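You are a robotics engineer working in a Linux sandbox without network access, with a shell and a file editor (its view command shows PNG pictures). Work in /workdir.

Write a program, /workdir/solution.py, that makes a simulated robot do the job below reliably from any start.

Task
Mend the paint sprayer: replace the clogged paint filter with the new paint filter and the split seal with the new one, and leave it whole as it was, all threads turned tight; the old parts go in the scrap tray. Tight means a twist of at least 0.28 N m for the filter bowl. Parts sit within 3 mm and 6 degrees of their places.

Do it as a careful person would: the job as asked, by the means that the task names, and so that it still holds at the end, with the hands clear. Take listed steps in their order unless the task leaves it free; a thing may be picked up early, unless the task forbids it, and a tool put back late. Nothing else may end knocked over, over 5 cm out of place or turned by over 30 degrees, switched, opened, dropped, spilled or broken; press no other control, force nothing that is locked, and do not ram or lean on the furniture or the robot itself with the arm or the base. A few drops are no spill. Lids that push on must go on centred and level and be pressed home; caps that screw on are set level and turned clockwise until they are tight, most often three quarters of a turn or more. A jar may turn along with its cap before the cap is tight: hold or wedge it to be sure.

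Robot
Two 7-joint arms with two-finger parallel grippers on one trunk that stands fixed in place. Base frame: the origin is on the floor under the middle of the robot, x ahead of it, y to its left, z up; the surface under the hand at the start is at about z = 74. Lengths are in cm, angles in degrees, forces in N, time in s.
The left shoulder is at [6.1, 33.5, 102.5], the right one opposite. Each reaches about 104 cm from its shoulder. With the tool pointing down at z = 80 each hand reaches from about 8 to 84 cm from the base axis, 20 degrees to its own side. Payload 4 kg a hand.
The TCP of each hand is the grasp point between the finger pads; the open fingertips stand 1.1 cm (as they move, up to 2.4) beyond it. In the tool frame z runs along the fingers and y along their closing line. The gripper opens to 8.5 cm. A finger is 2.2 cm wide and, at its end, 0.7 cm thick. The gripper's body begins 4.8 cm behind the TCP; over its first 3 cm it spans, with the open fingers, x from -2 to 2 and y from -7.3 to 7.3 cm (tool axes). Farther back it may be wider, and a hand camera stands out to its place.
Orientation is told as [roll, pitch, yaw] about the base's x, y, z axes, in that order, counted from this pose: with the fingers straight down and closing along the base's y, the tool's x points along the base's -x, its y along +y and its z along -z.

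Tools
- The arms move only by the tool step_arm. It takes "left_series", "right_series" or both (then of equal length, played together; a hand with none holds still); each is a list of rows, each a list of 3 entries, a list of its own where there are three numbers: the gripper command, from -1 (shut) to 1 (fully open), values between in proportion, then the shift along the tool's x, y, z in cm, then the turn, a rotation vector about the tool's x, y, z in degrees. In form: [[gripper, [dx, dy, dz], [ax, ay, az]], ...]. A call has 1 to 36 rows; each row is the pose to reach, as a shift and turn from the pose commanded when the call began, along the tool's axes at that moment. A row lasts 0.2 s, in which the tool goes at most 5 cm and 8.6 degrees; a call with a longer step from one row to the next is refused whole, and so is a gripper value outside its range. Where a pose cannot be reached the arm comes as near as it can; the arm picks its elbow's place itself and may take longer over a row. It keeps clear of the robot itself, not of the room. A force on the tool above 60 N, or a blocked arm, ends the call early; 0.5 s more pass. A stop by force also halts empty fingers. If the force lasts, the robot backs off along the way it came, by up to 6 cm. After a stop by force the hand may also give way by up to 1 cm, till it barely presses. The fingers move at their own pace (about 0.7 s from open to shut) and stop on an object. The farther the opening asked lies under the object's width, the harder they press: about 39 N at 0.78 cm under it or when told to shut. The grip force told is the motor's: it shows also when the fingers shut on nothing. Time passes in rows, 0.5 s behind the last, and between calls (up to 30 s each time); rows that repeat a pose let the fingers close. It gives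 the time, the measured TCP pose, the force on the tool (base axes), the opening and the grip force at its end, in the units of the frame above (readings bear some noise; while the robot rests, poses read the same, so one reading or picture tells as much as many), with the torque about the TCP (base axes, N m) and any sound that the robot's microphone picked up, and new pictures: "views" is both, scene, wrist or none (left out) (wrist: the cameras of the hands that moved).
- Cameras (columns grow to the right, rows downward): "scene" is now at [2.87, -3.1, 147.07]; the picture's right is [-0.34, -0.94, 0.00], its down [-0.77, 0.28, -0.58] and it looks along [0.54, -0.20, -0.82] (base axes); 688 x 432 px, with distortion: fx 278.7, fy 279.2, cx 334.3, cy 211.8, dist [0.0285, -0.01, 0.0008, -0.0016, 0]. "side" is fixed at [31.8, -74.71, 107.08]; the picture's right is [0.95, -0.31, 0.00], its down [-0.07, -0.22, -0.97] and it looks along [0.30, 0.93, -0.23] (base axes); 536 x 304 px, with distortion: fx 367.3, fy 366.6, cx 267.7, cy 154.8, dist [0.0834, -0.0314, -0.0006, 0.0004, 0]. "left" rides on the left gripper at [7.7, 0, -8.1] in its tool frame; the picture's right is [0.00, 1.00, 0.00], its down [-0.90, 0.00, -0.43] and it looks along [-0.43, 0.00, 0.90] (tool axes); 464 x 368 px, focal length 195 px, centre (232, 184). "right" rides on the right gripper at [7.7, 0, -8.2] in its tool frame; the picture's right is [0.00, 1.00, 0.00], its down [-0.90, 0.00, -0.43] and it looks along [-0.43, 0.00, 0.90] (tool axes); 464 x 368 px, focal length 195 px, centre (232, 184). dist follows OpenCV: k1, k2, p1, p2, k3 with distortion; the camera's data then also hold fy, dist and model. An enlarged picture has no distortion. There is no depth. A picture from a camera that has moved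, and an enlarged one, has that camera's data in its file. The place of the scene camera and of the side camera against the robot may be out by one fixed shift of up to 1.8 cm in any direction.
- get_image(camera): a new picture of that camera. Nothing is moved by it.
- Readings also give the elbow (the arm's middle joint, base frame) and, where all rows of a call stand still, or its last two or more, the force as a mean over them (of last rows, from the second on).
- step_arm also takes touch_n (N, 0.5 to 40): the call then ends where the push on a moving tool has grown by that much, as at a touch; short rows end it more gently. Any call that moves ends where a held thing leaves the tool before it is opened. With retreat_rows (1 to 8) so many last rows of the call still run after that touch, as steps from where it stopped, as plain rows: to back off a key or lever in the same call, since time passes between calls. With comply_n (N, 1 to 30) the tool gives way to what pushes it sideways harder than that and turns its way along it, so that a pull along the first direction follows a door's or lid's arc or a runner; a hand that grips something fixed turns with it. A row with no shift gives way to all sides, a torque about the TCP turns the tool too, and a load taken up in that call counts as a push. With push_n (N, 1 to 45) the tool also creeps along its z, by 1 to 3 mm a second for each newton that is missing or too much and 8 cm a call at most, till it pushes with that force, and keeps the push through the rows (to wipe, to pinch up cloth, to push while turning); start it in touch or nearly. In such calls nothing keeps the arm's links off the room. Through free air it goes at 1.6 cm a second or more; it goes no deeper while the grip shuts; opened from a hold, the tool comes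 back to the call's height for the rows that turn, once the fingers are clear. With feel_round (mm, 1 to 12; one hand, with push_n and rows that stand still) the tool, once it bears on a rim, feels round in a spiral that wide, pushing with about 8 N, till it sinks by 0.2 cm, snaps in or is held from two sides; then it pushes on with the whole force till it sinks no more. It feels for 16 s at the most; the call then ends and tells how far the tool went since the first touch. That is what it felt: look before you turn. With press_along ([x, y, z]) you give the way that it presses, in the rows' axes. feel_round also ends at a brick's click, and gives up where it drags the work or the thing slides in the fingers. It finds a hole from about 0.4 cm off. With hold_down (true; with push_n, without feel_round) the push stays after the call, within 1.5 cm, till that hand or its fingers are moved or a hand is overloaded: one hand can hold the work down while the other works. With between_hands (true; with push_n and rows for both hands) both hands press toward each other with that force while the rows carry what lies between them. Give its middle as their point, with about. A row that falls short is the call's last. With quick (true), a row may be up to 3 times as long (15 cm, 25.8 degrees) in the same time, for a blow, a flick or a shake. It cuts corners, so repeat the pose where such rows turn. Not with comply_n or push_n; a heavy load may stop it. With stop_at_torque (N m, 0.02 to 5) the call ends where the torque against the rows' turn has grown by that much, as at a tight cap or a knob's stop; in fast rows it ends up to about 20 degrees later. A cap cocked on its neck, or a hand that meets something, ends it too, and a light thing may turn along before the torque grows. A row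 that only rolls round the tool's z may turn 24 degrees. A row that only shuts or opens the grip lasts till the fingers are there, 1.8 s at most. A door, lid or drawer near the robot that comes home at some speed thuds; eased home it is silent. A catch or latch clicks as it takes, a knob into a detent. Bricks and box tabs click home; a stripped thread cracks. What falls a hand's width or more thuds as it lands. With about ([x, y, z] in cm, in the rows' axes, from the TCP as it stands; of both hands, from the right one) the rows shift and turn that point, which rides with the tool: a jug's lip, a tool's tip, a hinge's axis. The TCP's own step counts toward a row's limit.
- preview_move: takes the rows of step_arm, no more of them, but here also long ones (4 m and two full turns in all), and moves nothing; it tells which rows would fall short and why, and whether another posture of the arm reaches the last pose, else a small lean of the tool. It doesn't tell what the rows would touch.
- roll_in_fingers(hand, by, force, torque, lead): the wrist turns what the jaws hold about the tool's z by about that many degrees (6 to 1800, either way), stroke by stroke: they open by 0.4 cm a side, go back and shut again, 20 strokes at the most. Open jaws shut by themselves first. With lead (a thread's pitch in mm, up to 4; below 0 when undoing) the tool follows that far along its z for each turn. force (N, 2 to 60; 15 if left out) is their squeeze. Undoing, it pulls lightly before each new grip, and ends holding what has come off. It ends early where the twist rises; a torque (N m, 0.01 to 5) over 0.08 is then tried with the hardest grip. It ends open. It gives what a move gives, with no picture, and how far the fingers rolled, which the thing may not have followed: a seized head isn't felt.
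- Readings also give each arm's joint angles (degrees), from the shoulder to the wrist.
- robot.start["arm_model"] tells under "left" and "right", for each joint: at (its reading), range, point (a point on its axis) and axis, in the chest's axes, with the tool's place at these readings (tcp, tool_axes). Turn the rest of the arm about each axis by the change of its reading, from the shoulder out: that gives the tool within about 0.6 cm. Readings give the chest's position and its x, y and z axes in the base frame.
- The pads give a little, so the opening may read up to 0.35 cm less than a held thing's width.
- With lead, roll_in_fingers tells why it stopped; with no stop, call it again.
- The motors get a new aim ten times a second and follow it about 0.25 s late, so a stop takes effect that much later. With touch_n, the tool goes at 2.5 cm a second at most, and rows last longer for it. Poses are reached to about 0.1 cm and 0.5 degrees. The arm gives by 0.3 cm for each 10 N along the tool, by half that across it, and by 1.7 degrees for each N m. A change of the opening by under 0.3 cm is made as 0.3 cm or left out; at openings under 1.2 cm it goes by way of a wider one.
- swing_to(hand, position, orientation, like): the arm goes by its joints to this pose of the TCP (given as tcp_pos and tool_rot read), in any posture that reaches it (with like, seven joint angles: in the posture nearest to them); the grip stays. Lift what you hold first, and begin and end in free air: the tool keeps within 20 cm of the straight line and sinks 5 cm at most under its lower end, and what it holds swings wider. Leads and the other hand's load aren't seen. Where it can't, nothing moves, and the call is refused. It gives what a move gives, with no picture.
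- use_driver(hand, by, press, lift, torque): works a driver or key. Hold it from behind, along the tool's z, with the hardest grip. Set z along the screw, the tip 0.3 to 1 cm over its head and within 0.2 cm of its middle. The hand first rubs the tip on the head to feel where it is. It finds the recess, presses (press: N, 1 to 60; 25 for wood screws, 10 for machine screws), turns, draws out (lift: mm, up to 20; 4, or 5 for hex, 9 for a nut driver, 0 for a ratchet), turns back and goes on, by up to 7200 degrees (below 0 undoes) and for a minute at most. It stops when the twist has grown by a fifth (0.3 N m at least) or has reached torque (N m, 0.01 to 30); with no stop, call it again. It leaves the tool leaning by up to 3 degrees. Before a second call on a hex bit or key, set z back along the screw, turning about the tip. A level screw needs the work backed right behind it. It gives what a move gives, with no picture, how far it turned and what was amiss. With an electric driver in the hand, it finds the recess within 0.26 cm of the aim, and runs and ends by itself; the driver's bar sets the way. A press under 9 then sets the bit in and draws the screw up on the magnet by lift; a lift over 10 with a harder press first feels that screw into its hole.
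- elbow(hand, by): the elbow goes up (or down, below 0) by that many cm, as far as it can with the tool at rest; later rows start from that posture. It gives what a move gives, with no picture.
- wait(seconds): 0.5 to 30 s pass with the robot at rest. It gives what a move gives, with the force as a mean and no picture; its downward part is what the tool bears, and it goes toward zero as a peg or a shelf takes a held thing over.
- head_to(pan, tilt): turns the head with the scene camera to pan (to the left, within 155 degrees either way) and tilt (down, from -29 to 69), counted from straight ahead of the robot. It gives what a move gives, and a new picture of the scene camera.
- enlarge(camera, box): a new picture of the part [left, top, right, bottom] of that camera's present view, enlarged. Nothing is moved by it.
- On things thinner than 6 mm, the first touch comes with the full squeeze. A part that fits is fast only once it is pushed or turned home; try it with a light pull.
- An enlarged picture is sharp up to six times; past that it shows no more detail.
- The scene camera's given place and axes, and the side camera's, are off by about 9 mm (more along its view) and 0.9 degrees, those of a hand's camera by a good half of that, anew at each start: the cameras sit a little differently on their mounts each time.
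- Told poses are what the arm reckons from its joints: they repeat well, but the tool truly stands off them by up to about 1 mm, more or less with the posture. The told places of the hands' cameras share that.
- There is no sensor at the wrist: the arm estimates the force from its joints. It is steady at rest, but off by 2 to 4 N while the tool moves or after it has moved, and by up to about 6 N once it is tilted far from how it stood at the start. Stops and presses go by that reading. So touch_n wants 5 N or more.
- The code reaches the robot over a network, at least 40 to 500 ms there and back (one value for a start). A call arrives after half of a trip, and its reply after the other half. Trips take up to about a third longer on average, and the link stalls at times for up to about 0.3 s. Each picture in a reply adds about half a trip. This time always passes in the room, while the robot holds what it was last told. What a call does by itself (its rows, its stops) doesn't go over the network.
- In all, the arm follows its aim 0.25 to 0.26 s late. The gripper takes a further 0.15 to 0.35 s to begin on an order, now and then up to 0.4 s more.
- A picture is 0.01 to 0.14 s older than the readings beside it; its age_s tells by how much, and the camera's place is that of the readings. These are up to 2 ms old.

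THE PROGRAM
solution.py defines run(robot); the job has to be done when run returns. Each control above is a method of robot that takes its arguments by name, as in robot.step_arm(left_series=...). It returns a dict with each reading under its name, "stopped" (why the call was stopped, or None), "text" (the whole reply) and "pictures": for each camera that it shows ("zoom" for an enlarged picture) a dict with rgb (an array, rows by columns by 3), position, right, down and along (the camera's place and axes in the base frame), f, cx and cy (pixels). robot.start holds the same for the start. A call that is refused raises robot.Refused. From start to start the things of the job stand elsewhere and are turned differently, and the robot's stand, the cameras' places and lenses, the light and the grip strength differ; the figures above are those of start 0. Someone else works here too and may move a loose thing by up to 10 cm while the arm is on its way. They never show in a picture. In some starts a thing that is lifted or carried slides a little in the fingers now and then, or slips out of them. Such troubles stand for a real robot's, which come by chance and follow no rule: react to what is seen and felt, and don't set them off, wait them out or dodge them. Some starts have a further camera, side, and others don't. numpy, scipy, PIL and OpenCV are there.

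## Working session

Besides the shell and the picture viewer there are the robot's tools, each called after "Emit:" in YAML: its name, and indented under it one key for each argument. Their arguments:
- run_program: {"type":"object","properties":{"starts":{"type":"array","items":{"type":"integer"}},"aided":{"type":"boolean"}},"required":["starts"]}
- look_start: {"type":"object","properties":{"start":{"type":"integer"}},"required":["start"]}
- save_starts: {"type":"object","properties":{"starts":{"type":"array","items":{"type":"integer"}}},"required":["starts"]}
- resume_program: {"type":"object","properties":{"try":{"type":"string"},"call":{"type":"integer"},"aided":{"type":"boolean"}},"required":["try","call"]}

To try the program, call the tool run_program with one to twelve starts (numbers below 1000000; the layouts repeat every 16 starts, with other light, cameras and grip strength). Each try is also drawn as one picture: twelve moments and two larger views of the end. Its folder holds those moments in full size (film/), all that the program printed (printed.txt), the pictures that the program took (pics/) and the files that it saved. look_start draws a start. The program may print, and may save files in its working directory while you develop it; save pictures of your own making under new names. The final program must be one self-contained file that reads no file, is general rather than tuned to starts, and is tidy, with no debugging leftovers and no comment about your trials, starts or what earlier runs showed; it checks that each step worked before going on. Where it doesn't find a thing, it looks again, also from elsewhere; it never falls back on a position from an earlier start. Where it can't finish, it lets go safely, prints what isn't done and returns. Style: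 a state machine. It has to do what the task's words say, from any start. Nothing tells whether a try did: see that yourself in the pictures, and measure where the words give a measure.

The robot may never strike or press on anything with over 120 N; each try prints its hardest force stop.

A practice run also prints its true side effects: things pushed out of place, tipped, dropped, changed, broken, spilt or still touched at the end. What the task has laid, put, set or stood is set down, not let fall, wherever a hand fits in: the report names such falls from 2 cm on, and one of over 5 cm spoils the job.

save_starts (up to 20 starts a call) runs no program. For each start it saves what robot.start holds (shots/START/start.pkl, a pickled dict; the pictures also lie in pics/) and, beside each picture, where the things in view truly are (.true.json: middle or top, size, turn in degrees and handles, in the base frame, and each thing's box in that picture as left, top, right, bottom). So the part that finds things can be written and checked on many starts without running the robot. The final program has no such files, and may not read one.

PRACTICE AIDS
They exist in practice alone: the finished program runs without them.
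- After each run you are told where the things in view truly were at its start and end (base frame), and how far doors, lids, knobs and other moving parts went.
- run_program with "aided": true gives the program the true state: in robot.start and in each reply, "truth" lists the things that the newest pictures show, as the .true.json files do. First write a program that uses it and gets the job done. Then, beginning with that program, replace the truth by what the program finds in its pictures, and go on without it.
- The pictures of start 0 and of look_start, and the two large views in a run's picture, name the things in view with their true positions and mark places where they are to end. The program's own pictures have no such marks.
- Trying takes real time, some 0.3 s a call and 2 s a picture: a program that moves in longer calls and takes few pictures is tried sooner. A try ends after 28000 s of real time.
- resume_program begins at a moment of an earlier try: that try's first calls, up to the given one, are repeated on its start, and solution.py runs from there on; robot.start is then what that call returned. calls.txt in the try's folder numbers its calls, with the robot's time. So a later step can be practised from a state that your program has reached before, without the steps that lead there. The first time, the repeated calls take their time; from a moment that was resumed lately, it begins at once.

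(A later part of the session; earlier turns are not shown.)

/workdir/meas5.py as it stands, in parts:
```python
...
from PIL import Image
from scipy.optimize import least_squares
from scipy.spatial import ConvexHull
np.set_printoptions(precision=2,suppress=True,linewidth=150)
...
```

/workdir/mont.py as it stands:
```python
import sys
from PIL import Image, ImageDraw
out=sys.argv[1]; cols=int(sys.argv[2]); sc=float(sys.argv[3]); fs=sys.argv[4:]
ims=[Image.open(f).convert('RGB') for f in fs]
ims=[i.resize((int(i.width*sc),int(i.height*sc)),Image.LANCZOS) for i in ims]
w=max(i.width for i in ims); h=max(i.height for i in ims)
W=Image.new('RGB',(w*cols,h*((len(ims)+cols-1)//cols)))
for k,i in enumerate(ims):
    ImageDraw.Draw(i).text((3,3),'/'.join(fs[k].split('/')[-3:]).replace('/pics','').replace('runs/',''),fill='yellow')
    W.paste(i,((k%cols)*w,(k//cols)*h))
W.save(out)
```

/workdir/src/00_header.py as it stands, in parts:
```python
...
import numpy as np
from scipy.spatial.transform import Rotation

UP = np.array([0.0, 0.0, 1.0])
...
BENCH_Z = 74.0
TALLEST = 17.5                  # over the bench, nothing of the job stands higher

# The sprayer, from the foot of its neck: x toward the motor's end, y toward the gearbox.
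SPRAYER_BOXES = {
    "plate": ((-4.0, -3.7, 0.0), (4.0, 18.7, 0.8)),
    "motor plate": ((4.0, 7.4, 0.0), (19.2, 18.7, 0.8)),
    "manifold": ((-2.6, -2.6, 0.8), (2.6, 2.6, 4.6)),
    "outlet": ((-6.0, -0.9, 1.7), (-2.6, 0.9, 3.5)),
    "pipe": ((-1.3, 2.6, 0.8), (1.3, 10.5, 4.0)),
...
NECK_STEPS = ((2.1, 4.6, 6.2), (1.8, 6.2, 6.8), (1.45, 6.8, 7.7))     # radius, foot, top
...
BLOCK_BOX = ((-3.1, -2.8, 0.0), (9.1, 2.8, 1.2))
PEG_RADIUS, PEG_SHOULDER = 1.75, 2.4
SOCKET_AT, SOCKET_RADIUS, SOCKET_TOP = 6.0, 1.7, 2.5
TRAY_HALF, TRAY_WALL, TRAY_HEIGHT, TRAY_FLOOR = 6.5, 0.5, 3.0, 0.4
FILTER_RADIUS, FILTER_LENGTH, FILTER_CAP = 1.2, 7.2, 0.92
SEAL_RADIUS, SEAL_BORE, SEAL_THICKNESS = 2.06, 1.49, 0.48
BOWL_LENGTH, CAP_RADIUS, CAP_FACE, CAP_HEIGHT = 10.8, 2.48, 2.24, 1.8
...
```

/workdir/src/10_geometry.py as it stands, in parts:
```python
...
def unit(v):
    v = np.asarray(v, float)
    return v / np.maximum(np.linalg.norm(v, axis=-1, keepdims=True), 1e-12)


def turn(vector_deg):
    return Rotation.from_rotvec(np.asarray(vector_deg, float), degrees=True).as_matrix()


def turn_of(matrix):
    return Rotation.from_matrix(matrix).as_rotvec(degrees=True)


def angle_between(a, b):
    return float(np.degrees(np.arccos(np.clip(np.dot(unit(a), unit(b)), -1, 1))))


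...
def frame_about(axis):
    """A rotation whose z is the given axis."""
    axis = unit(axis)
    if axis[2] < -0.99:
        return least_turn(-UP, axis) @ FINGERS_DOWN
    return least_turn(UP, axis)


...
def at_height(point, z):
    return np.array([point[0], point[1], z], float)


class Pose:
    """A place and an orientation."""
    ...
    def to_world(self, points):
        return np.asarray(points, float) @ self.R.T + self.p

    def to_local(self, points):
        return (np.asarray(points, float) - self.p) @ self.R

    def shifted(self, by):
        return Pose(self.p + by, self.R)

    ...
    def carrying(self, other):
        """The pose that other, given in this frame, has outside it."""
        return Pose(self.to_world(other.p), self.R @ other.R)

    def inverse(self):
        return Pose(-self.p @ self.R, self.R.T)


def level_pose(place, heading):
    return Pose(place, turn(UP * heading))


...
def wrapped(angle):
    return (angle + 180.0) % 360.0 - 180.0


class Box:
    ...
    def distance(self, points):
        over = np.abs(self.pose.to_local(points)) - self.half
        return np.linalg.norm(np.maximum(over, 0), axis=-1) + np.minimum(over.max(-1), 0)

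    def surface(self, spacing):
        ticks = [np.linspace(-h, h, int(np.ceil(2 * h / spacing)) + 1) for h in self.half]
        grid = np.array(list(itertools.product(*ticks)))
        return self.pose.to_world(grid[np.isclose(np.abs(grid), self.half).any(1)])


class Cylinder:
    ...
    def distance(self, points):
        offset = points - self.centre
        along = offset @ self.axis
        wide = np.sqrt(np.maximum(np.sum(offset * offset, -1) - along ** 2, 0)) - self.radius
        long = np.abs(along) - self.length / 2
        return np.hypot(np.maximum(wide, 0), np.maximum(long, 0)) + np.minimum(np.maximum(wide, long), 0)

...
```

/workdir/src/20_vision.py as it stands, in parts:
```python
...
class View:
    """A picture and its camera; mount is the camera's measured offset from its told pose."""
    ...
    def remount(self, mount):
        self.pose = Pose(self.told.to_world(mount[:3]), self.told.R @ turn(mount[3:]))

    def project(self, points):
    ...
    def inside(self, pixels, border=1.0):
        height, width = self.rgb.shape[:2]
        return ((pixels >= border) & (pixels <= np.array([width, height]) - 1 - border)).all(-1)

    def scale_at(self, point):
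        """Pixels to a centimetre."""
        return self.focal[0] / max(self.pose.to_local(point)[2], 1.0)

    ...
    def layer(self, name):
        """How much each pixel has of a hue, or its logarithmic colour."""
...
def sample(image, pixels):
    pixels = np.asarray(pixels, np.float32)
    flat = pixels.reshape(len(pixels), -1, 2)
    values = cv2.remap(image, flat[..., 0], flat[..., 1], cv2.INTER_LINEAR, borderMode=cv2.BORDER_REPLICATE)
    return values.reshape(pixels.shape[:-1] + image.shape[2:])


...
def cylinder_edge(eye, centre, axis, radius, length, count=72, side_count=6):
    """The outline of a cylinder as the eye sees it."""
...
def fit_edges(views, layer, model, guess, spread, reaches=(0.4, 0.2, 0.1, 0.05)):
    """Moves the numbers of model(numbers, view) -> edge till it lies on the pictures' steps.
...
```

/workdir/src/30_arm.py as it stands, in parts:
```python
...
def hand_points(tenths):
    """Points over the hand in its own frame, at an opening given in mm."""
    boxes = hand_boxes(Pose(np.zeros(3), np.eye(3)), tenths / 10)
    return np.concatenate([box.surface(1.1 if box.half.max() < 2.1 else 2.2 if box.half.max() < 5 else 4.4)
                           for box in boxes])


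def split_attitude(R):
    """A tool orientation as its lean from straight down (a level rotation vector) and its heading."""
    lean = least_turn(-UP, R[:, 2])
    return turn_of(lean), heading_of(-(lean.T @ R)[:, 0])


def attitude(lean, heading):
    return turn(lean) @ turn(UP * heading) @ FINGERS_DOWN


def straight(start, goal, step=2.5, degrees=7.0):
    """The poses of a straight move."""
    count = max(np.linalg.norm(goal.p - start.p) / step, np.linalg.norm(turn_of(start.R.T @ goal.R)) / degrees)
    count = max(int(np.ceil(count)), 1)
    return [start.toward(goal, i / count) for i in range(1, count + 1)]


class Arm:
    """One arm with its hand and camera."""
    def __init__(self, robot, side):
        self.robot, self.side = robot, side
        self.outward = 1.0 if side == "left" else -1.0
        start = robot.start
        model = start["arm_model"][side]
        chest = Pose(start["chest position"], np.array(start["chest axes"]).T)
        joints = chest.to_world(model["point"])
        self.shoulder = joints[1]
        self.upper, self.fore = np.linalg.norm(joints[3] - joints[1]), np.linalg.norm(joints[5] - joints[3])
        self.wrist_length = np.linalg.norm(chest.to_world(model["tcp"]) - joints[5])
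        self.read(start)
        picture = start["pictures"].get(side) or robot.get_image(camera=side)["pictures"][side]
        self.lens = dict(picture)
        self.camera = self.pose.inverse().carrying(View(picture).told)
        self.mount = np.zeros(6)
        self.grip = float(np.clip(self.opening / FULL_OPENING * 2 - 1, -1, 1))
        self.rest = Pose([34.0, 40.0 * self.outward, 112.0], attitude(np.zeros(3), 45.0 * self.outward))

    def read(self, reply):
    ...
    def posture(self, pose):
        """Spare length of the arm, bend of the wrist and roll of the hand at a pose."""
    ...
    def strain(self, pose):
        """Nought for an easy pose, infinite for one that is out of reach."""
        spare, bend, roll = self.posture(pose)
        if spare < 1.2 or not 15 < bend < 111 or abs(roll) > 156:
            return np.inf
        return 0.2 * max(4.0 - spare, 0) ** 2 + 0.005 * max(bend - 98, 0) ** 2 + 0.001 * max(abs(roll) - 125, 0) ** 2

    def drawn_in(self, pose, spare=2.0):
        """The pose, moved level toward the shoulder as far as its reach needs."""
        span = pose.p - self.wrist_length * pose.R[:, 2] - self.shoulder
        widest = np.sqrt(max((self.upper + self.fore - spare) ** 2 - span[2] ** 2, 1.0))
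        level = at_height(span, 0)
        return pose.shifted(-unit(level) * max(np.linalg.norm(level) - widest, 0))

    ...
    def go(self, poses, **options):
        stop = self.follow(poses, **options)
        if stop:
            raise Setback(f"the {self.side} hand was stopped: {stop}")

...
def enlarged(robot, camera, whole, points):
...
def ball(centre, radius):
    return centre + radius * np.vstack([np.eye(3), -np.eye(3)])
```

View /tmp/m.png

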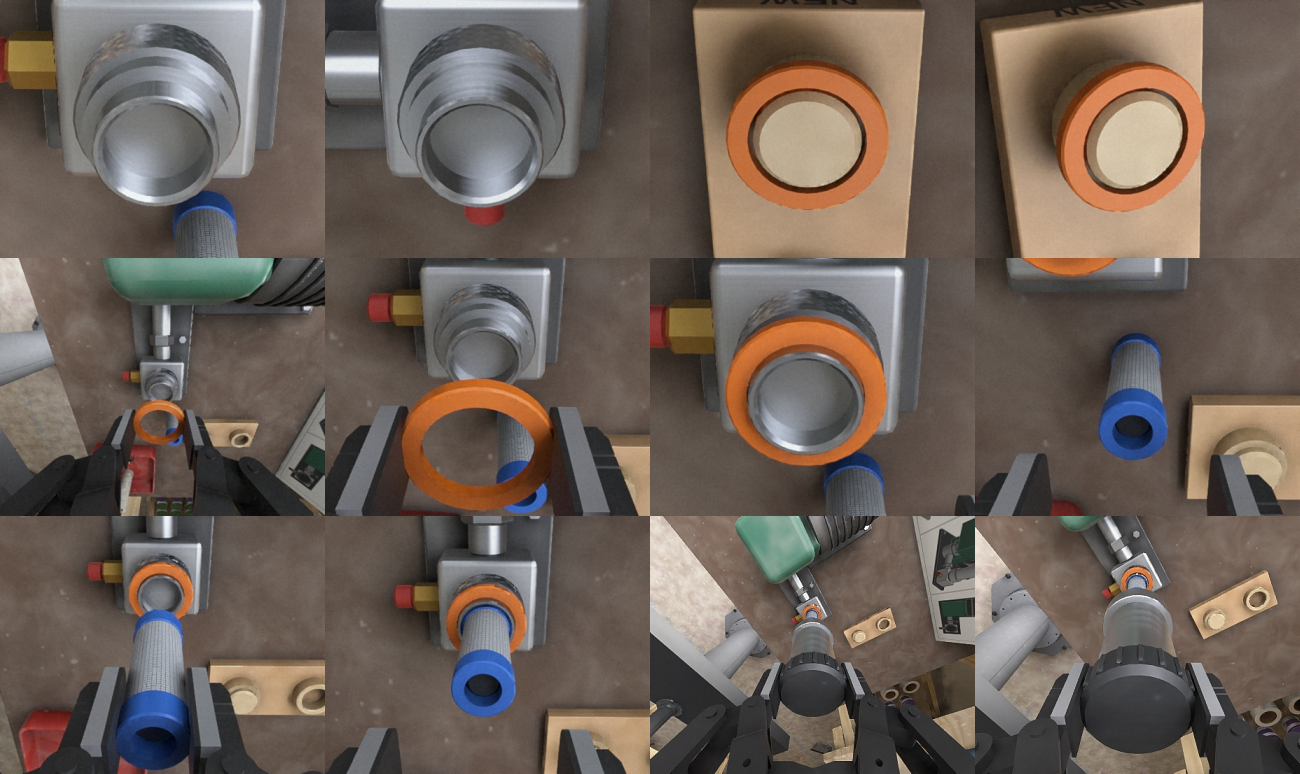

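```bash
cd /workdir && cat > src/40_bench.py <<'E'
# ---------------------------------------------------------------- the bench

def filter_at(name, centre, axis=UP):
    return Cylinder(name, centre, axis, FILTER_RADIUS, FILTER_LENGTH)


def seal_at(name, centre, axis=UP):
    return Cylinder(name, centre, axis, SEAL_RADIUS, SEAL_THICKNESS)


def bowl_at(centre, axis=UP):
    return Cylinder("bowl", centre, axis, CAP_RADIUS, BOWL_LENGTH)


def post(name, foot, radius, low, high):
    return Cylinder(name, foot + UP * (low + high) / 2, UP, radius, high - low)


class Bench:
    """What is known of the things on the bench."""

    def __init__(self):
        self.sprayer = self.block = self.tray = None
        self.parts = {}
        self.ground = None

    def neck(self, height):
        return self.sprayer.p + UP * height

    def solids(self, without=()):
        solids = [Box("bench", level_pose(UP * BENCH_Z, 0), (-200, -200, -20), (200, 200, 0))]
        if self.sprayer is not None:
            solids += [Box(name, self.sprayer, low, high) for name, (low, high) in SPRAYER_BOXES.items()]
            solids += [post("neck", self.sprayer.p, *step) for step in NECK_STEPS]
        if self.block is not None:
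            solids += [Box("block", self.block, *BLOCK_BOX),
                       post("peg", self.block.p, PEG_RADIUS, 0, PEG_SHOULDER + SEAL_THICKNESS),
                       post("socket", self.block.to_world([SOCKET_AT, 0, 0]), SOCKET_RADIUS, 0, SOCKET_TOP)]
        if self.tray is not None:
            solids += [Box("tray", Pose(self.tray.p, self.tray.R @ turn(UP * side)),
                           (TRAY_HALF - TRAY_WALL, -TRAY_HALF, 0), (TRAY_HALF, TRAY_HALF, TRAY_HEIGHT))
                       for side in (0, 90, 180, 270)]
        return [solid for solid in solids + list(self.parts.values()) if solid.name not in without]

    def cruising_height(self):
        """A height that clears everything on the bench."""
        if self.sprayer is None:
            return BENCH_Z + TALLEST + 1.5
        return max(solid.top() for solid in self.solids()) + 2.5

    def claim(self, points):
        """Widens the ground that the job's things are known to cover, and the air before it."""
        points = np.atleast_2d(points)[:, :2]
        points = np.concatenate([points, points - [14.0, 0.0]] + ([] if self.ground is None else [self.ground]))
        self.ground = cv2.convexHull(points.astype(np.float32), clockwise=False)[:, 0].astype(float)

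    def outside(self, points):
        """How far points lie beyond that ground."""
        sides = unit(np.roll(self.ground, -1, 0) - self.ground)
        normals = np.column_stack([sides[:, 1], -sides[:, 0]])
        return (points[..., :2] @ normals.T - np.sum(self.ground * normals, 1)).max(-1)


# ---------------------------------------------------------------- planning

def body_of(opening, load=None):
    """Points over the hand and what it holds, in the tool's frame."""
    points = hand_points(int(round(opening * 10)))
    return points if load is None else np.concatenate([points, load.surface(1.0)])


def raised(pose, body, height):
    return pose.shifted(UP * max(height - pose.to_world(body)[:, 2].min(), 0))


def subdivided(corners):
    return [pose for start, goal in zip(corners, corners[1:]) for pose in straight(start, goal)]


class Planner:
    """Weighs poses and routes against the bench."""

    def __init__(self, bench):
        self.bench = bench

    def risk(self, poses, body, without=()):
        """Nought where the body stays well clear at all the poses, infinite where it touches."""
        points = np.concatenate([pose.to_world(body) for pose in poses])
        unknown = np.minimum(self.bench.outside(points), BENCH_Z + UNKNOWN_HEIGHT - points[:, 2]).max()
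        risk = 0.1 * max(unknown - 3.0, 0) ** 2
        points = points[points[:, 2] < BENCH_Z + TALLEST + 2]
        for solid in self.bench.solids(without) if len(points) else ():
            room = solid.distance(points).min()
            if room < 0.05:
                return np.inf
            risk += max(2.0 - room, 0) ** 2 / (room + 0.1)
        return risk

    def climb(self, arm, pose, body):
        """The poses from this one up to the cruising height."""
        rise = raised(pose, body, self.bench.cruising_height()).p[2] - pose.p[2]
        return [pose] + [arm.drawn_in(pose.shifted(UP * h), min(2.0, arm.posture(pose)[0]))
                         for h in np.linspace(0, rise, int(np.ceil(rise / 2.8)) + 1)[1:]]

    def sweep(self, arm, start, goal, body=None):
        """Poses from start to goal, the hand rolling the way round that its wrist allows.

        With a body, they keep it at the cruising height."""
        (lean0, heading0), (lean1, heading1) = split_attitude(start.R), split_attitude(goal.R)
        spare = min(2.0, arm.posture(start)[0], arm.posture(goal)[0])
        height, short, best = self.bench.cruising_height(), wrapped(heading1 - heading0), None
        for swing in (short, short - 360 * np.sign(short)):
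            count = np.ceil(max(np.linalg.norm(goal.p - start.p) / 3.2,
                                np.hypot(swing, np.linalg.norm(lean1 - lean0)) / 6.5, 1))
            poses = [Pose(start.p + s * (goal.p - start.p), attitude(lean0 + s * (lean1 - lean0), heading0 + s * swing))
                     for s in np.linspace(0, 1, int(count) + 1)]
            poses[1:-1] = [arm.drawn_in(pose if body is None else raised(pose, body, height), spare)
                           for pose in poses[1:-1]]
            rolls = np.unwrap([arm.roll] + [arm.posture(pose)[2] for pose in poses], period=360)
            if best is None or abs(rolls[-1]) < best[0] - 90:
                best = abs(rolls[-1]), poses
        return best[1]

    def route(self, arm, goal):
        """Straight to a near goal if the way is free; else up, across and down."""
        body = body_of(arm.opening, arm.load)
        if np.linalg.norm(goal.p - arm.pose.p) < 8:
            direct = self.sweep(arm, arm.pose, goal)
            if self.risk(direct, body) < self.risk([arm.pose, goal], body) + 0.3 < np.inf:
                return subdivided(direct)
        up, down = self.climb(arm, arm.pose, body), self.climb(arm, goal, body)[::-1]
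        return subdivided(up[:-1] + self.sweep(arm, up[-1], down[0], body) + down[1:])

    def effort(self, arm, pose):
        """A small cost for the way to a pose."""
        return 0.01 * np.linalg.norm(pose.p - arm.pose.p) + 0.002 * abs(arm.posture(pose)[2] - arm.roll)

    def viewpoints(self, arm, point, radius, eyes):
        """Each (cost, pose) that puts the camera at one of the eyes with a free view round the point."""
        body, found = body_of(arm.opening, arm.load), []
        lowest = self.bench.cruising_height()
        leans = [np.zeros(3)] + [size * turn(UP * way)[0] for size in (14, 28) for way in range(0, 360, 60)]
        for lean, heading in itertools.product(leans, range(0, 360, 30)):
            R = attitude(lean, heading)
            hang = (body @ R[2]).min()
            for eye in eyes:
                pose = Pose(eye - R @ arm.camera.to_world(arm.mount[:3]), R)
                x, y, z = (point - eye) @ R
                wide = np.degrees(radius / np.linalg.norm(point - eye))
                if (pose.p[2] + hang > lowest and -15 + wide < np.degrees(np.arctan2(-x, z)) < 30 - wide
                        and abs(np.degrees(np.arctan2(y, z))) < 42 - wide):
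                    cost = arm.strain(pose)
                    if cost < np.inf:
                        found.append((cost + self.risk([pose], body[::3]), pose))
        return found

    def eyes_over(self, point, radius, slopes):
        """Places for a camera, above a point and aside from it by these slopes."""
        height = max(self.bench.cruising_height() + 13.5 - point[2], 2.9 * radius)
        return [point + height * (UP + slope * turn(UP * way)[0])
                for slope in slopes for way in (range(0, 360, 60) if slope else (0,))]

    def calibration_poses(self, arm, point, count=6):
        """Views of a point that tell the most about the camera's mount, in the order of the wrist's roll."""
        options = self.viewpoints(arm, point, 4.0, self.eyes_over(point, 4.0, (0, 0.3, 0.6)))
        options = [(cost, pose) for cost, pose in options if cost < 1.0]
        if len(options) < count:
            return []
        lessons = []
        for _, pose in options:
            camera = pose.carrying(arm.camera)
            x, y, z = seen = camera.to_local(point)
            lens = np.array([[1, 0, -x / z], [0, 1, -y / z], [0, 0, 0.12]]) / 0.03
            slopes = lens @ np.hstack([-np.eye(3), np.radians(np.cross(np.eye(3), seen)), camera.R.T])
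            lessons.append(slopes.T @ slopes)
        known, chosen = np.diag(np.concatenate([MOUNT_SPREAD, [3.0] * 3]) ** -2), []
        for _ in range(count):
            doubt = np.trace(np.linalg.inv(known + np.array(lessons))[:, :3, :3], axis1=1, axis2=2)
            best = int(np.argmin(np.log(doubt) + 0.1 * np.array([cost for cost, _ in options])))
            known = known + lessons.pop(best)
            chosen.append(options.pop(best)[1])
        return sorted(chosen, key=lambda pose: abs(arm.posture(pose)[2] - 180 * np.sign(arm.roll)))


E
python - <<'E'
import re
p='/workdir/src/10_geometry.py'; s=open(p).read()
s=s.replace('''    def surface(self, spacing):
        ticks =''','''    def top(self):
        return self.pose.p[2] + np.abs(self.pose.R[2]) @ self.half

    def surface(self, spacing):
        ticks =''')
s=s.replace('''    def surface(self, spacing):
        levels =''','''    def top(self):
        rise = min(abs(self.axis[2]), 1.0)
        return self.centre[2] + rise * self.length / 2 + np.sqrt(1 - rise ** 2) * self.radius

    def end(self, sign):
        return self.centre + sign * self.axis * self.length / 2

    def carried(self, pose):
        """The cylinder, given in the pose's frame, as it stands outside it."""
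        return Cylinder(self.name, pose.to_world(self.centre), pose.R @ self.axis, self.radius, self.length)

    def surface(self, spacing):
        levels =''')
open(p,'w').write(s)
p='/workdir/src/00_header.py'; s=open(p).read()
s=s.replace('''TALLEST = 17.5                  # over the bench, nothing of the job stands higher
''','''TALLEST = 17.5                  # over the bench, nothing of the job stands higher
UNKNOWN_HEIGHT = 28.0           # beside the job's things, others may stand this high
MOUNT_SPREAD = np.array([0.5, 0.5, 0.8, 0.6, 0.6, 0.6])
''')
s=s.replace("from scipy.spatial.transform","from scipy.optimize import least_squares\nfrom scipy.spatial.transform")
open(p,'w').write(s)
p='/workdir/src/30_arm.py'; s=open(p).read()
s=s.replace('''        self.read(start)
        picture = start["pictures"].get(side) or robot.get_image(camera=side)["pictures"][side]
        self.lens = dict(picture)
        self.camera = self.pose.inverse().carrying(View(picture).told)
        self.mount = np.zeros(6)
''','''        self.lens = self.read(robot.get_image(camera=side))["pictures"][side]
        self.camera = self.pose.inverse().carrying(View(self.lens).told)
        self.mount = np.zeros(6)
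        self.load = None
''')
s=s.replace("def straight(start, goal, step=2.5, degrees=7.0):","def straight(start, goal, step=3.5, degrees=7.5):")
open(p,'w').write(s)
E
cat > src/50_find.py <<'E'
# ---------------------------------------------------------------- finding things

def level_map(view, image, centre, half, step):
    """The image laid out on the level of centre, with the place of each cell and whether it shows."""
    ticks = np.arange(-half, half + step / 2, step)
    places = centre + np.stack(np.meshgrid(ticks, ticks, [0.0], indexing="ij"), -1)[:, :, 0]
    pixels = view.project(places)
    return sample(image, pixels), places, view.inside(pixels)


def spot_ring(view, near, half):
    """The middle of the orange ring that lies level within half of near, or None."""
    step = 0.16
    image, places, shown = level_map(view, view.layer("orange"), near, half + 3, step)
    x, y = np.meshgrid(*[np.arange(-18, 19) * step] * 2, indexing="ij")
    radius, sector = np.hypot(x, y), np.floor(np.arctan2(y, x) / np.pi * 4) % 8

    def mean_over(low, high, part):
        kernel = ((radius > low) & (radius < high) & part).astype(np.float32)
        return cv2.filter2D(image, -1, kernel / kernel.sum())

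    steps = [mean_over(1.55, 2.0, sector == k) - np.maximum(mean_over(0.6, 1.2, sector == k),
                                                            mean_over(2.35, 2.8, sector == k)) for k in range(8)]
    score = np.sort(steps, axis=0)[1:5].mean(0) * shown
    best = np.unravel_index(score.argmax(), score.shape)
    return places[best] if score[best] > 0.035 else None


def measure_ring(view, seal, spread, reaches=(0.3, 0.15, 0.07, 0.04)):
    """The orange ring fitted near a guess, or None; spread is for its place and its tilt."""
    side = frame_about(seal.axis)[:, :2]

    def ring_of(x):
        return seal_at(seal.name, x[:3], turn(side @ x[3:]) @ seal.axis)

    numbers, shares = fit_edges([view], "orange", lambda x, _: ring_edge(view.pose.p, ring_of(x)),
                                [*seal.centre, 0, 0], spread, reaches)
    return ring_of(numbers) if shares[0] > 0.5 else None


def ring_edge(eye, seal):
    return cylinder_edge(eye, seal.centre, seal.axis, SEAL_RADIUS, SEAL_OUTLINE, side_count=1)


def solve_mount(views, marks, centre):
    """The camera's mount and the ring's middle, from the pixels at which the views show it."""
    def misses(x):
        for view in views:
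            view.remount(x[:6])
        off = [(view.project(x[6:]) - mark) / view.scale_at(x[6:]) / 0.05 for view, mark in zip(views, marks)]
        return np.concatenate(off + [x[:6] / MOUNT_SPREAD, (x[6:] - centre) / [3.0, 3.0, 0.2]])

    fit = least_squares(misses, np.concatenate([np.zeros(6), centre]))
    return fit.x[:6], fit.x[6:], np.abs(misses(fit.x)[:2 * len(views)]).max() * 0.05


def refine_mount(views, mount, centre):
    """The same from the ring's whole outline."""
    def model(x, view):
        view.remount(x[:6])
        return ring_edge(view.pose.p, seal_at("new seal", x[6:]))

    numbers, shares = fit_edges(views, "orange", model, np.concatenate([mount, centre]),
                                np.concatenate([MOUNT_SPREAD, [1.0, 1.0, 0.1]]), (0.2, 0.1, 0.05))
    return numbers[:6], numbers[6:], shares


E
sed -i 's/^SEAL_RADIUS, SEAL_BORE, SEAL_THICKNESS = .*/SEAL_RADIUS, SEAL_THICKNESS, SEAL_OUTLINE = 2.06, 0.48, 0.4/' src/00_header.py
cat > dev_log.py <<'E'

# ================= dev only
import builtins, json, time as _time, traceback, pickle
_T0=_time.time()
np.set_printoptions(precision=2,suppress=True,linewidth=200)
def log(*a):
    with open('log.txt','a') as f: builtins.print(f'[{DEV.n:3d} {DEV.t:6.1f} {_time.process_time():5.1f}]',*a,file=f)
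def print(*a):
    log('PRINT',*a); builtins.print(*a)
class DEV:
    n=0; t=0.0; truth={}; robot=None
class Tap:
    def __init__(s,robot): s._r=robot; s.start=robot.start; s.Refused=robot.Refused; s._truth(robot.start); DEV.robot=s
    def _truth(s,o):
        for x in o.get('truth') or []:
            if 'size' in x and 'centre' in x: DEV.truth[x['name']]=x
    def __getattr__(s,k):
        f=getattr(s._r,k)
        def g(**kw):
            DEV.n+=1
            o=f(**kw); DEV.t=o.get('time',DEV.t); s._truth(o)
            if k in('roll_in_fingers',) or o.get('stopped') or 'out of reach' in o['text'] or 'sound' in o['text'] or 'heard' in o['text']:
                log(k,{a:b for a,b in kw.items() if 'series' not in a},'->',[l for l in o['text'].split('\n') if not l.startswith(('left_','right_','chest','head','time')) and 'joints allow' not in l and 'truth' not in l[:12]][:4])
            return o
        return g
_look=Arm.look
def look(self,points=None):
    v=_look(self,points); v.n=DEV.n
    import sys
    tag='/'.join(sys._getframe(k).f_code.co_name for k in (3,2,1))
    with open('views.jsonl','a') as f: f.write(json.dumps(dict(n=DEV.n,tag=tag,side=self.side,mount=list(self.mount),opening=self.opening,tool=[v.tool.p.tolist(),v.tool.R.tolist()],pos=v.told.p.tolist(),f=v.focal[0],
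        load=None if self.load is None else [self.load.name,self.load.centre.tolist(),self.load.axis.tolist()],truth=DEV.truth))+'\n')
    return v
Arm.look=look
E
cat > collect.py <<'E'
def run(robot):
    robot=Tap(robot); T=DEV.truth
    arms={s:Arm(robot,s) for s in ('left','right')}
    B=Bench(); P=Planner(B)
    B.claim([[40,-10,0],[40,10,0],[50,0,0]])
    for a in arms.values():
        log(a.side,a.camera.p,turn_of(a.camera.R)); a.go(P.route(a,a.rest)); log(a.side,a.pose.p,a.roll)
    o=robot.head_to(pan=robot.start['head pan, tilt'][0],tilt=robot.start['head pan, tilt'][1]); sc=View(o['pictures']['scene'])
    ring=np.array(T['new seal']['centre']); ring[2]=76.64; bowl=np.array(T['filter bowl']['centre'])
    gear=at_height(bowl+[1.6,13.2,0],85)
    enlarged(robot,'scene',sc,ball(at_height(gear,77),33)[[0,1,3,4]])
    enlarged(robot,'scene',sc,ball(at_height(ring,77),15))
    B.ground=None; B.claim(np.concatenate([ball(gear,6),ball(ring,4)]))
    for s in ('right','left'):
        a=arms[s]; views=[];marks=[]; c=ring+[0.8,-1,0]
        poses=P.calibration_poses(a,c)
        for pose in poses:
            a.go(P.route(a,pose)); log(s,a.pose.p,np.round(split_attitude(a.pose.R)[0]),round(split_attitude(a.pose.R)[1]),a.roll,np.array(a.posture(a.pose)),a.pose.p-pose.p)
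            v=a.look(ball(c,5 if views else 7))
            f=spot_ring(v,c+[0,0,.2],5)
            r=None if f is None else measure_ring(v,seal_at('new seal',f-[0,0,.2]),[1,1,1,1,1])
            log('  ring',f,None if r is None else r.centre)
            if r is None: continue
            views.append(v); marks.append(v.project(r.centre))
            a.mount,c,worst=solve_mount(views,marks,at_height(c,76.64)); log('  mount',a.mount,c-ring,worst)
        a.mount,c,sh=refine_mount(views,a.mount,c); log('MOUNT',a.mount,'err',c-ring,sh)
        spots=[('overview',at_height(bowl+[6,-6,0],76),18),('tray',np.array(T['scrap tray']['centre']),10),('filter',np.array(T['new paint filter']['centre']),6),('block',ring+[3,0,0],8)] if s=='right' else [('sprayer',at_height(bowl+[1,7,0],86),12),('cap',at_height(bowl,90),5)]
        for name,pt,rad in spots:
            opts=P.viewpoints(a,pt,rad,P.eyes_over(pt,rad,(0,0.25)))
            if not opts: log('no view',name); continue
            cst,pose=min(opts,key=lambda o:o[0]+P.effort(a,o[1])+0.1*angle_between(a.eye(o[1])-pt,UP))
            a.go(P.route(a,pose)); log(name,len(opts),round(cst,2),a.pose.p,np.round(split_attitude(a.pose.R)[0]),round(split_attitude(a.pose.R)[1]),a.roll,a.pose.p-pose.p)
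            if name=='overview': a.look()
            a.look(ball(pt,rad))
        a.go(P.route(a,a.rest))
E
cat src/*.py dev_log.py collect.py > solution.py; python -c "import ast;ast.parse(open('/workdir/solution.py').read())"
```

```text
(no output)
```

Emit:
run_program:
  starts: [4]
  aided: true

```text
start 4: the program crashed; ended at 0 s after 1 calls; force stops 0; side effects: none; picture: runs/015_start4/film.png
truly, at the start (base frame, cm): new seal middle [66.5, -7.5, 76.6], turned 180.0 degrees; new paint filter middle [72.0, 1.2, 75.2], turned 1.0 degrees; filter bowl middle [59.0, 5.0, 84.6], turned -90.0 degrees; scrap tray top [52.1, -17.2, 74.4], turned -82.0 degrees; scrap tray middle [52.1, -17.2, 75.5], turned -82.0 degrees; tub of joint compound middle [52.0, -57.0, 93.5], turned -76.0 degrees
truly, at the end (base frame, cm): new seal middle [66.5, -7.5, 76.6], turned 180.0 degrees; new paint filter middle [72.0, 1.2, 75.2], turned 1.0 degrees; filter bowl middle [59.0, 5.0, 84.6], turned -90.0 degrees; scrap tray top [52.1, -17.2, 74.4], turned -82.0 degrees; scrap tray middle [52.1, -17.2, 75.5], turned -82.0 degrees; tub of joint compound middle [52.0, -57.0, 93.5], turned -76.0 degrees
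Traceback (most recent call last):
  File "solution.py", line 936, in run
    arms={s:Arm(robot,s) for s in ('left','right')}
            ~~~^^^^^^^^^
  File "solution.py", line 523, in __init__
    self.lens = self.read(robot.get_image(camera=side))["pictures"][side]
                ~~~~~~~~~^^^^^^^^^^^^^^^^^^^^^^^^^^^^^^
  File "solution.py", line 531, in read
    self.pose = Pose(reply[self.side + "_tcp_pos"],
                     ~~~~~^^^^^^^^^^^^^^^^^^^^^^^^
KeyError: 'left_tcp_pos'
```

```bash
cd /workdir && python - <<'E'
p='/workdir/src/30_arm.py'; s=open(p).read()
old=s[s.index("        self.lens = self.read("):s.index("        self.rest = ")]
new='''        self.grip = 1.0
        still = {side + "_series": [[self.grip, [0, 0, 0], [0, 0, 0]]]}
        self.lens = self.read(robot.step_arm(**still, views="wrist"))["pictures"][side]
        self.camera = self.pose.inverse().carrying(View(self.lens).told)
        self.mount = np.zeros(6)
        self.load = None
'''
s=s.replace(old,new); open(p,'w').write(s)
E
sed -n '/^class Arm/,/def read/p' src/30_arm.py; cat src/*.py dev_log.py collect.py > solution.py
```

```text
class Arm:
    """One arm with its hand and camera."""

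    def __init__(self, robot, side):
        self.robot, self.side = robot, side
        self.outward = 1.0 if side == "left" else -1.0
        start = robot.start
        model = start["arm_model"][side]
        chest = Pose(start["chest position"], np.array(start["chest axes"]).T)
        joints = chest.to_world(model["point"])
        self.shoulder = joints[1]
        self.upper, self.fore = np.linalg.norm(joints[3] - joints[1]), np.linalg.norm(joints[5] - joints[3])
        self.wrist_length = np.linalg.norm(chest.to_world(model["tcp"]) - joints[5])
        self.grip = 1.0
        still = {side + "_series": [[self.grip, [0, 0, 0], [0, 0, 0]]]}
        self.lens = self.read(robot.step_arm(**still, views="wrist"))["pictures"][side]
        self.camera = self.pose.inverse().carrying(View(self.lens).told)
        self.mount = np.zeros(6)
        self.load = None
        self.rest = Pose([34.0, 40.0 * self.outward, 112.0], attitude(np.zeros(3), 45.0 * self.outward))

    def read(self, reply):
```

Emit:
run_program:
  starts: [4]
  aided: true

```text
start 4: the program ran to its end; ended at 79 s after 48 calls; force stops 0; side effects: none; picture: runs/016_start4/film.png
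truly, at the start (base frame, cm): new seal middle [66.5, -7.5, 76.6], turned 180.0 degrees; new paint filter middle [72.0, 1.2, 75.2], turned 1.0 degrees; filter bowl middle [59.0, 5.0, 84.6], turned -90.0 degrees; scrap tray top [52.1, -17.2, 74.4], turned -82.0 degrees; scrap tray middle [52.1, -17.2, 75.5], turned -82.0 degrees; tub of joint compound middle [52.0, -57.0, 93.5], turned -76.0 degrees
truly, at the end (base frame, cm): new seal middle [66.5, -7.5, 76.6], turned 180.0 degrees; new paint filter middle [72.0, 1.2, 75.2], turned 1.0 degrees; filter bowl middle [59.0, 5.0, 84.6], turned -90.0 degrees; scrap tray top [52.1, -17.2, 74.4], turned -82.0 degrees; tub of joint compound middle [52.0, -57.0, 93.5], turned -76.0 degrees; countertop sample middle [55.0, 39.5, 74.9], turned 3.0 degrees; brown mailer right front ear middle [49.8, 57.7, 74.1], turned to -0.0 degrees (shut 90.0, open 0.0); cup of water middle [51.0, -77.0, 93.5], turned -86.0 degrees
truly, parts that move: brown mailer right front ear turns from 90 (shut) to 0 (open) degrees: -0 at the start, -0 to -0 on the way, -0 at the end
```

```bash
cd /workdir && cat runs/016_start4/log.txt && ls runs/016_start4/pics | grep png | tr '\n' ' ' && python mont.py /tmp/m.png 5 0.6 $(ls runs/016_start4/pics/*zoom.png)
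```

```text
[  2    2.5   0.9] left [ 7.69  0.05 -8.15] [-19.94 -20.09  88.47]
[  3    5.5   0.9] left [ 33.95  40.02 111.97] 147.0
[  3    5.5   0.9] right [ 7.74  0.04 -8.16] [-19.95 -20.05  88.53]
[  4    7.9   0.9] right [ 33.95 -40.03 112.  ] -156.9
[  9   17.5   1.2] right [62.53 -5.75 96.68] [ -7. -12.   0.] 150 74.0 [ 9.28 73.69 71.01] [ 0.   -0.05 -0.03]
[ 10   17.5   1.3]   ring [66.02 -7.7  76.84] [66.08 -7.74 77.45]
[ 10   17.5   1.4]   mount [ 0.   -0.04 -0.02  0.03  0.    0.  ] [-0.4  -0.25  0.  ] 0.00038863021131649756
[ 11   20.6   1.4] right [ 67.97  -6.46 102.53] [28. -0.  0.] 120 80.1 [ 4.46 82.9  73.56] [0.02 0.03 0.08]
[ 12   20.6   1.5]   ring [65.94 -7.91 76.84] [66.04 -7.95 77.12]
[ 12   20.6   1.5]   mount [-0.11  0.11  0.1  -0.1  -0.05 -0.16] [-0.53 -0.    0.01] 0.0036557064637529517
[ 13   23.0   1.5] right [71.19 -7.59 99.21] [ 14. -24.   0.] 120 88.6 [12.35 46.38 84.77] [-0.07  0.03 -0.1 ]
[ 14   23.0   1.6]   ring [65.81 -7.5  76.85] [65.89 -7.48 77.11]
[ 14   23.0   1.7]   mount [-0.21 -0.27  0.48  0.08 -0.17 -0.41] [-0.09 -0.05  0.04] 0.015262077514088562
[ 15   26.1   1.7] right [54.48 -6.45 96.19] [-28.  -0.   0.] 120 104.0 [  6.21 100.69 105.02] [-0.03 -0.05  0.05]
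[ 16   26.1   1.8]   ring [66.41 -7.55 76.88] [66.46 -7.54 76.81]
[ 16   26.1   1.8]   mount [-0.24 -0.27  0.53  0.19 -0.05 -0.43] [-0.06 -0.1   0.07] 0.005691473984189704
[ 17   29.1   1.8] right [69.04  0.19 99.35] [  7. -12.   0.] 90 120.9 [  3.63  78.38 121.12] [ 0.09  0.02 -0.17]
[ 18   29.1   2.0]   ring [66.28 -7.6  76.91] [66.37 -7.6  76.84]
[ 18   29.1   2.0]   mount [-0.32 -0.21  0.55  0.15  0.06 -0.42] [-0.09 -0.03  0.08] 0.01909572510763051
[ 19   31.3   2.0] right [56.75  0.19 99.51] [ 7. 12.  0.] 90 123.7 [  3.38  99.12 122.18] [-0.02  0.02  0.  ]
[ 20   31.3   2.1]   ring [66.25 -7.53 76.92] [66.41 -7.52 76.75]
[ 20   31.3   2.1]   mount [-0.32 -0.23  0.55  0.12  0.03 -0.41] [-0.09 -0.03  0.09] 0.017599728754210606
[ 20   31.3   2.6] MOUNT [-0.33 -0.24  0.55  0.09  0.04 -0.42] err [-0.08 -0.02  0.1 ] [1.   0.99 1.   1.   1.   1.  ]
[ 21   34.8   2.6] overview 14 0.0 [ 57.46  -3.85 121.45] [ 14. -24.   0.] 120 96.1 [-0.01  0.12  0.07]
[ 24   38.2   2.7] tray 93 0.07 [ 50.29 -10.41  98.17] [-7. 12.  0.] 90 123.2 [ 0.16  0.04 -0.11]
[ 26   41.4   2.9] filter 103 0.0 [71.02  9.46 99.6 ] [ 14. -24.   0.] 120 102.4 [ 0.02 -0.08 -0.08]
[ 28   43.6   3.0] block 97 0.04 [67.14 -1.93 97.55] [ -7. -12.   0.] 120 96.7 [-0.01  0.04  0.04]
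[ 32   56.4   3.3] left [51.68 -9.01 97.6 ] [-28.   0.   0.] 150 18.7 [15.68 52.93  4.72] [-0.03 -0.12  0.12]
[ 33   56.4   3.4]   ring [66.66 -7.38 76.84] [66.71 -7.39 77.11]
[ 33   56.4   3.4]   mount [ 0.02 -0.03  0.    0.02  0.01  0.02] [ 0.36  0.08 -0.  ] 0.00027403945514870525
[ 34   58.6   3.5] left [62.55 -5.66 96.77] [ -7. -12.   0.] 150 5.1 [  7.88  66.95 -11.41] [-0.02  0.05  0.04]
[ 35   58.6   3.6]   ring [66.7  -7.58 76.84] [66.67 -7.57 77.12]
[ 35   58.6   3.6]   mount [-0.04 -0.04  0.37  0.    0.01 -0.01] [0.15 0.03 0.01] 0.00225370161934828
[ 36   61.2   3.6] left [68.58  3.32 99.32] [-28.   0.   0.] -180 -5.8 [  4.85  78.59 -14.94] [0.01 0.09 0.04]
[ 37   61.2   3.7]   ring [66.65 -7.15 76.85] [66.52 -7.4  76.58]
[ 37   61.2   3.7]   mount [ 0.15 -0.01  0.43  0.02  0.17  0.05] [-0.03 -0.2   0.01] 0.004381117357013026
[ 38   63.2   3.7] left [64.03 -4.6  99.27] [-28.   0.   0.] -180 -10.6 [  6.61  71.41 -21.32] [-0.06 -0.08 -0.01]
[ 39   63.2   3.8]   ring [66.47 -7.7  76.85] [66.51 -7.69 76.74]
[ 39   63.2   3.9]   mount [0.13 0.   0.43 0.06 0.17 0.04] [-0.01 -0.18  0.  ] 0.011515690004573335
[ 40   65.9   3.9] left [52.58  8.14 96.96] [  7. -12.   0.] -180 -24.1 [ 18.61  64.18 -50.92] [ 0.05 -0.01 -0.03]
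[ 41   65.9   4.0]   ring [66.49 -7.52 76.84] [66.61 -7.62 76.64]
[ 41   65.9   4.0]   mount [0.1  0.18 0.44 0.2  0.12 0.18] [-0.07 -0.1   0.08] 0.017327338531894543
[ 42   67.9   4.1] left [59.09  1.62 96.08] [ 14. -24.   0.] 180 -34.6 [ 13.58  67.88 -62.23] [-0.03  0.01 -0.11]
[ 43   67.9   4.2]   ring [66.43 -7.44 76.92] [66.47 -7.61 76.68]
[ 43   67.9   4.2]   mount [0.07 0.19 0.43 0.22 0.14 0.2 ] [-0.06 -0.09  0.09] 0.019715983381366126
[ 43   67.9   4.7] MOUNT [0.04 0.23 0.44 0.29 0.17 0.2 ] err [-0.06 -0.07  0.11] [0.99 1.   1.   1.   1.   1.  ]
[ 44   71.2   4.8] sprayer 50 0.0 [ 55.36   7.47 112.35] [ -7. -12.   0.] -150 -43.5 [-0.02  0.04  0.07]
[ 46   73.5   4.9] cap 110 0.0 [53.56  4.03 97.29] [ -7. -12.   0.] -180 -15.9 [ 0.04 -0.02 -0.05]
000_left.png 000_right.png 000_scene.png 000_side.png 001_left.png 002_right.png 006_scene.png 007_zoom.png 008_zoom.png 012_zoom.png 014_zoom.png 017_zoom.png 019_zoom.png 022_zoom.png 024_zoom.png 027_right.png 028_zoom.png 030_zoom.png 033_zoom.png 035_zoom.png 041_zoom.png 043_zoom.png 045_zoom.png 048_zoom.png 050_zoom.png 053_zoom.png 055_zoom.png 058_zoom.png 
```

View /tmp/m.png

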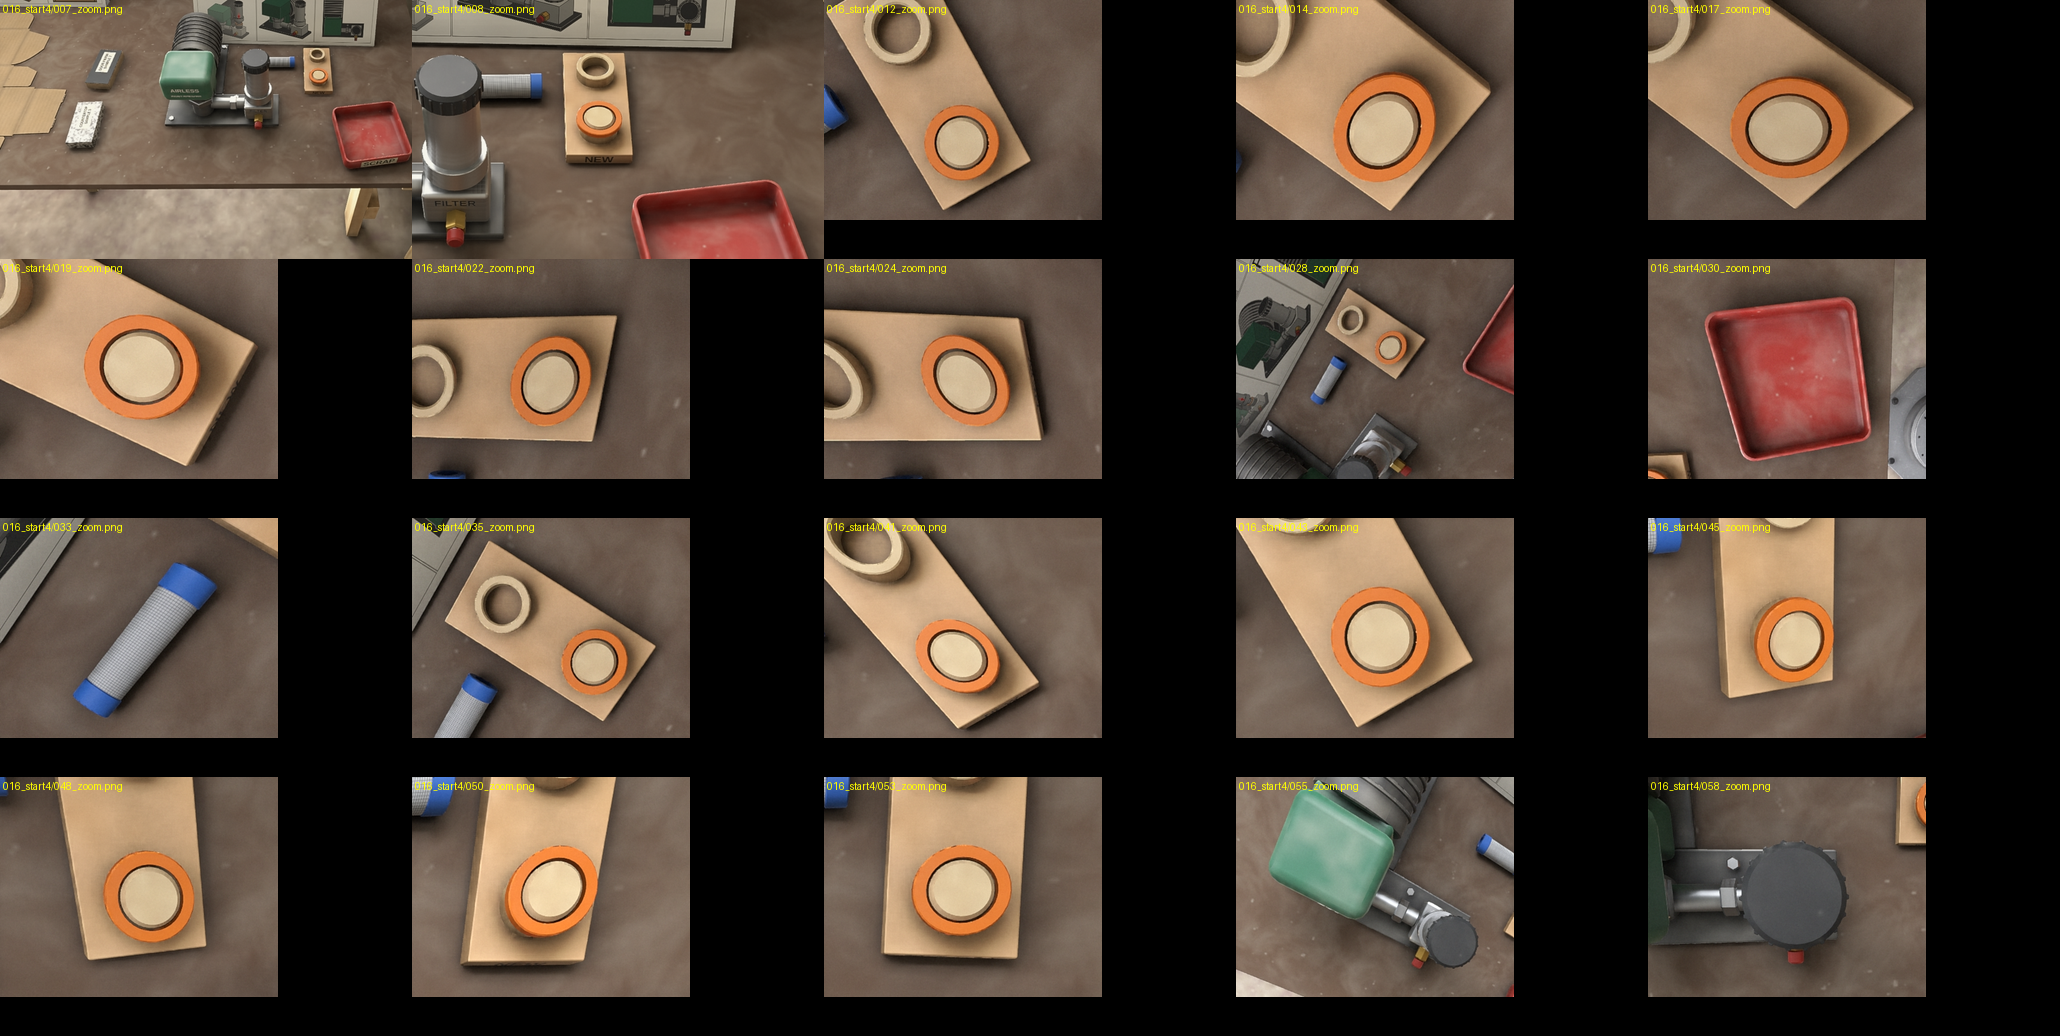

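```bash
cd /workdir && python - <<'E'
p='/workdir/src/40_bench.py'; s=open(p).read()
old=s[s.index("    def calibration_poses("):]
new='''    def calibration_poses(self, arm, point, count=6):
        """Views of a point that tell the most about the camera's mount, in the order of the wrist's roll."""
        options = self.viewpoints(arm, point, 3.0, self.eyes_over(point, 3.0, (0, 0.3, 0.6)))
        options = [(cost, pose) for cost, pose in options if cost < 2.0]
        if len(options) < count:
            return []

        def swayed(seen):
            return np.hstack([-np.eye(3), np.radians(np.cross(np.eye(3), seen))])

        lessons = []
        for _, pose in options:
            camera = pose.carrying(arm.camera)
            x, y, z = seen = camera.to_local(point)
            lens = np.array([[1, 0, -x / z], [0, 1, -y / z], [0, 0, 0.25]]) / 0.04
            slopes = lens @ np.hstack([swayed(seen), camera.R.T])
            lessons.append(slopes.T @ slopes)
        wanted = np.vstack([swayed(arm.camera.to_local([0, 0, depth])) for depth in (0, 8, 20)])
        known, chosen = np.diag(np.concatenate([MOUNT_SPREAD, [3.0, 3.0, 0.1]]) ** -2), []
        for _ in range(count):
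            doubt = np.einsum("ij,njk,ik->n", wanted, np.linalg.inv(known + np.array(lessons))[:, :6, :6], wanted)
            best = int(np.argmin(np.log(doubt) + 0.03 * np.array([cost for cost, _ in options])))
            known = known + lessons.pop(best)
            chosen.append(options.pop(best)[1])
        return sorted(chosen, key=lambda pose: abs(arm.posture(pose)[2] - 180 * np.sign(arm.roll)))


'''
s=s.replace(old,new); open(p,'w').write(s)
E
cat src/*.py dev_log.py collect.py > solution.py
```

```text
(no output)
```

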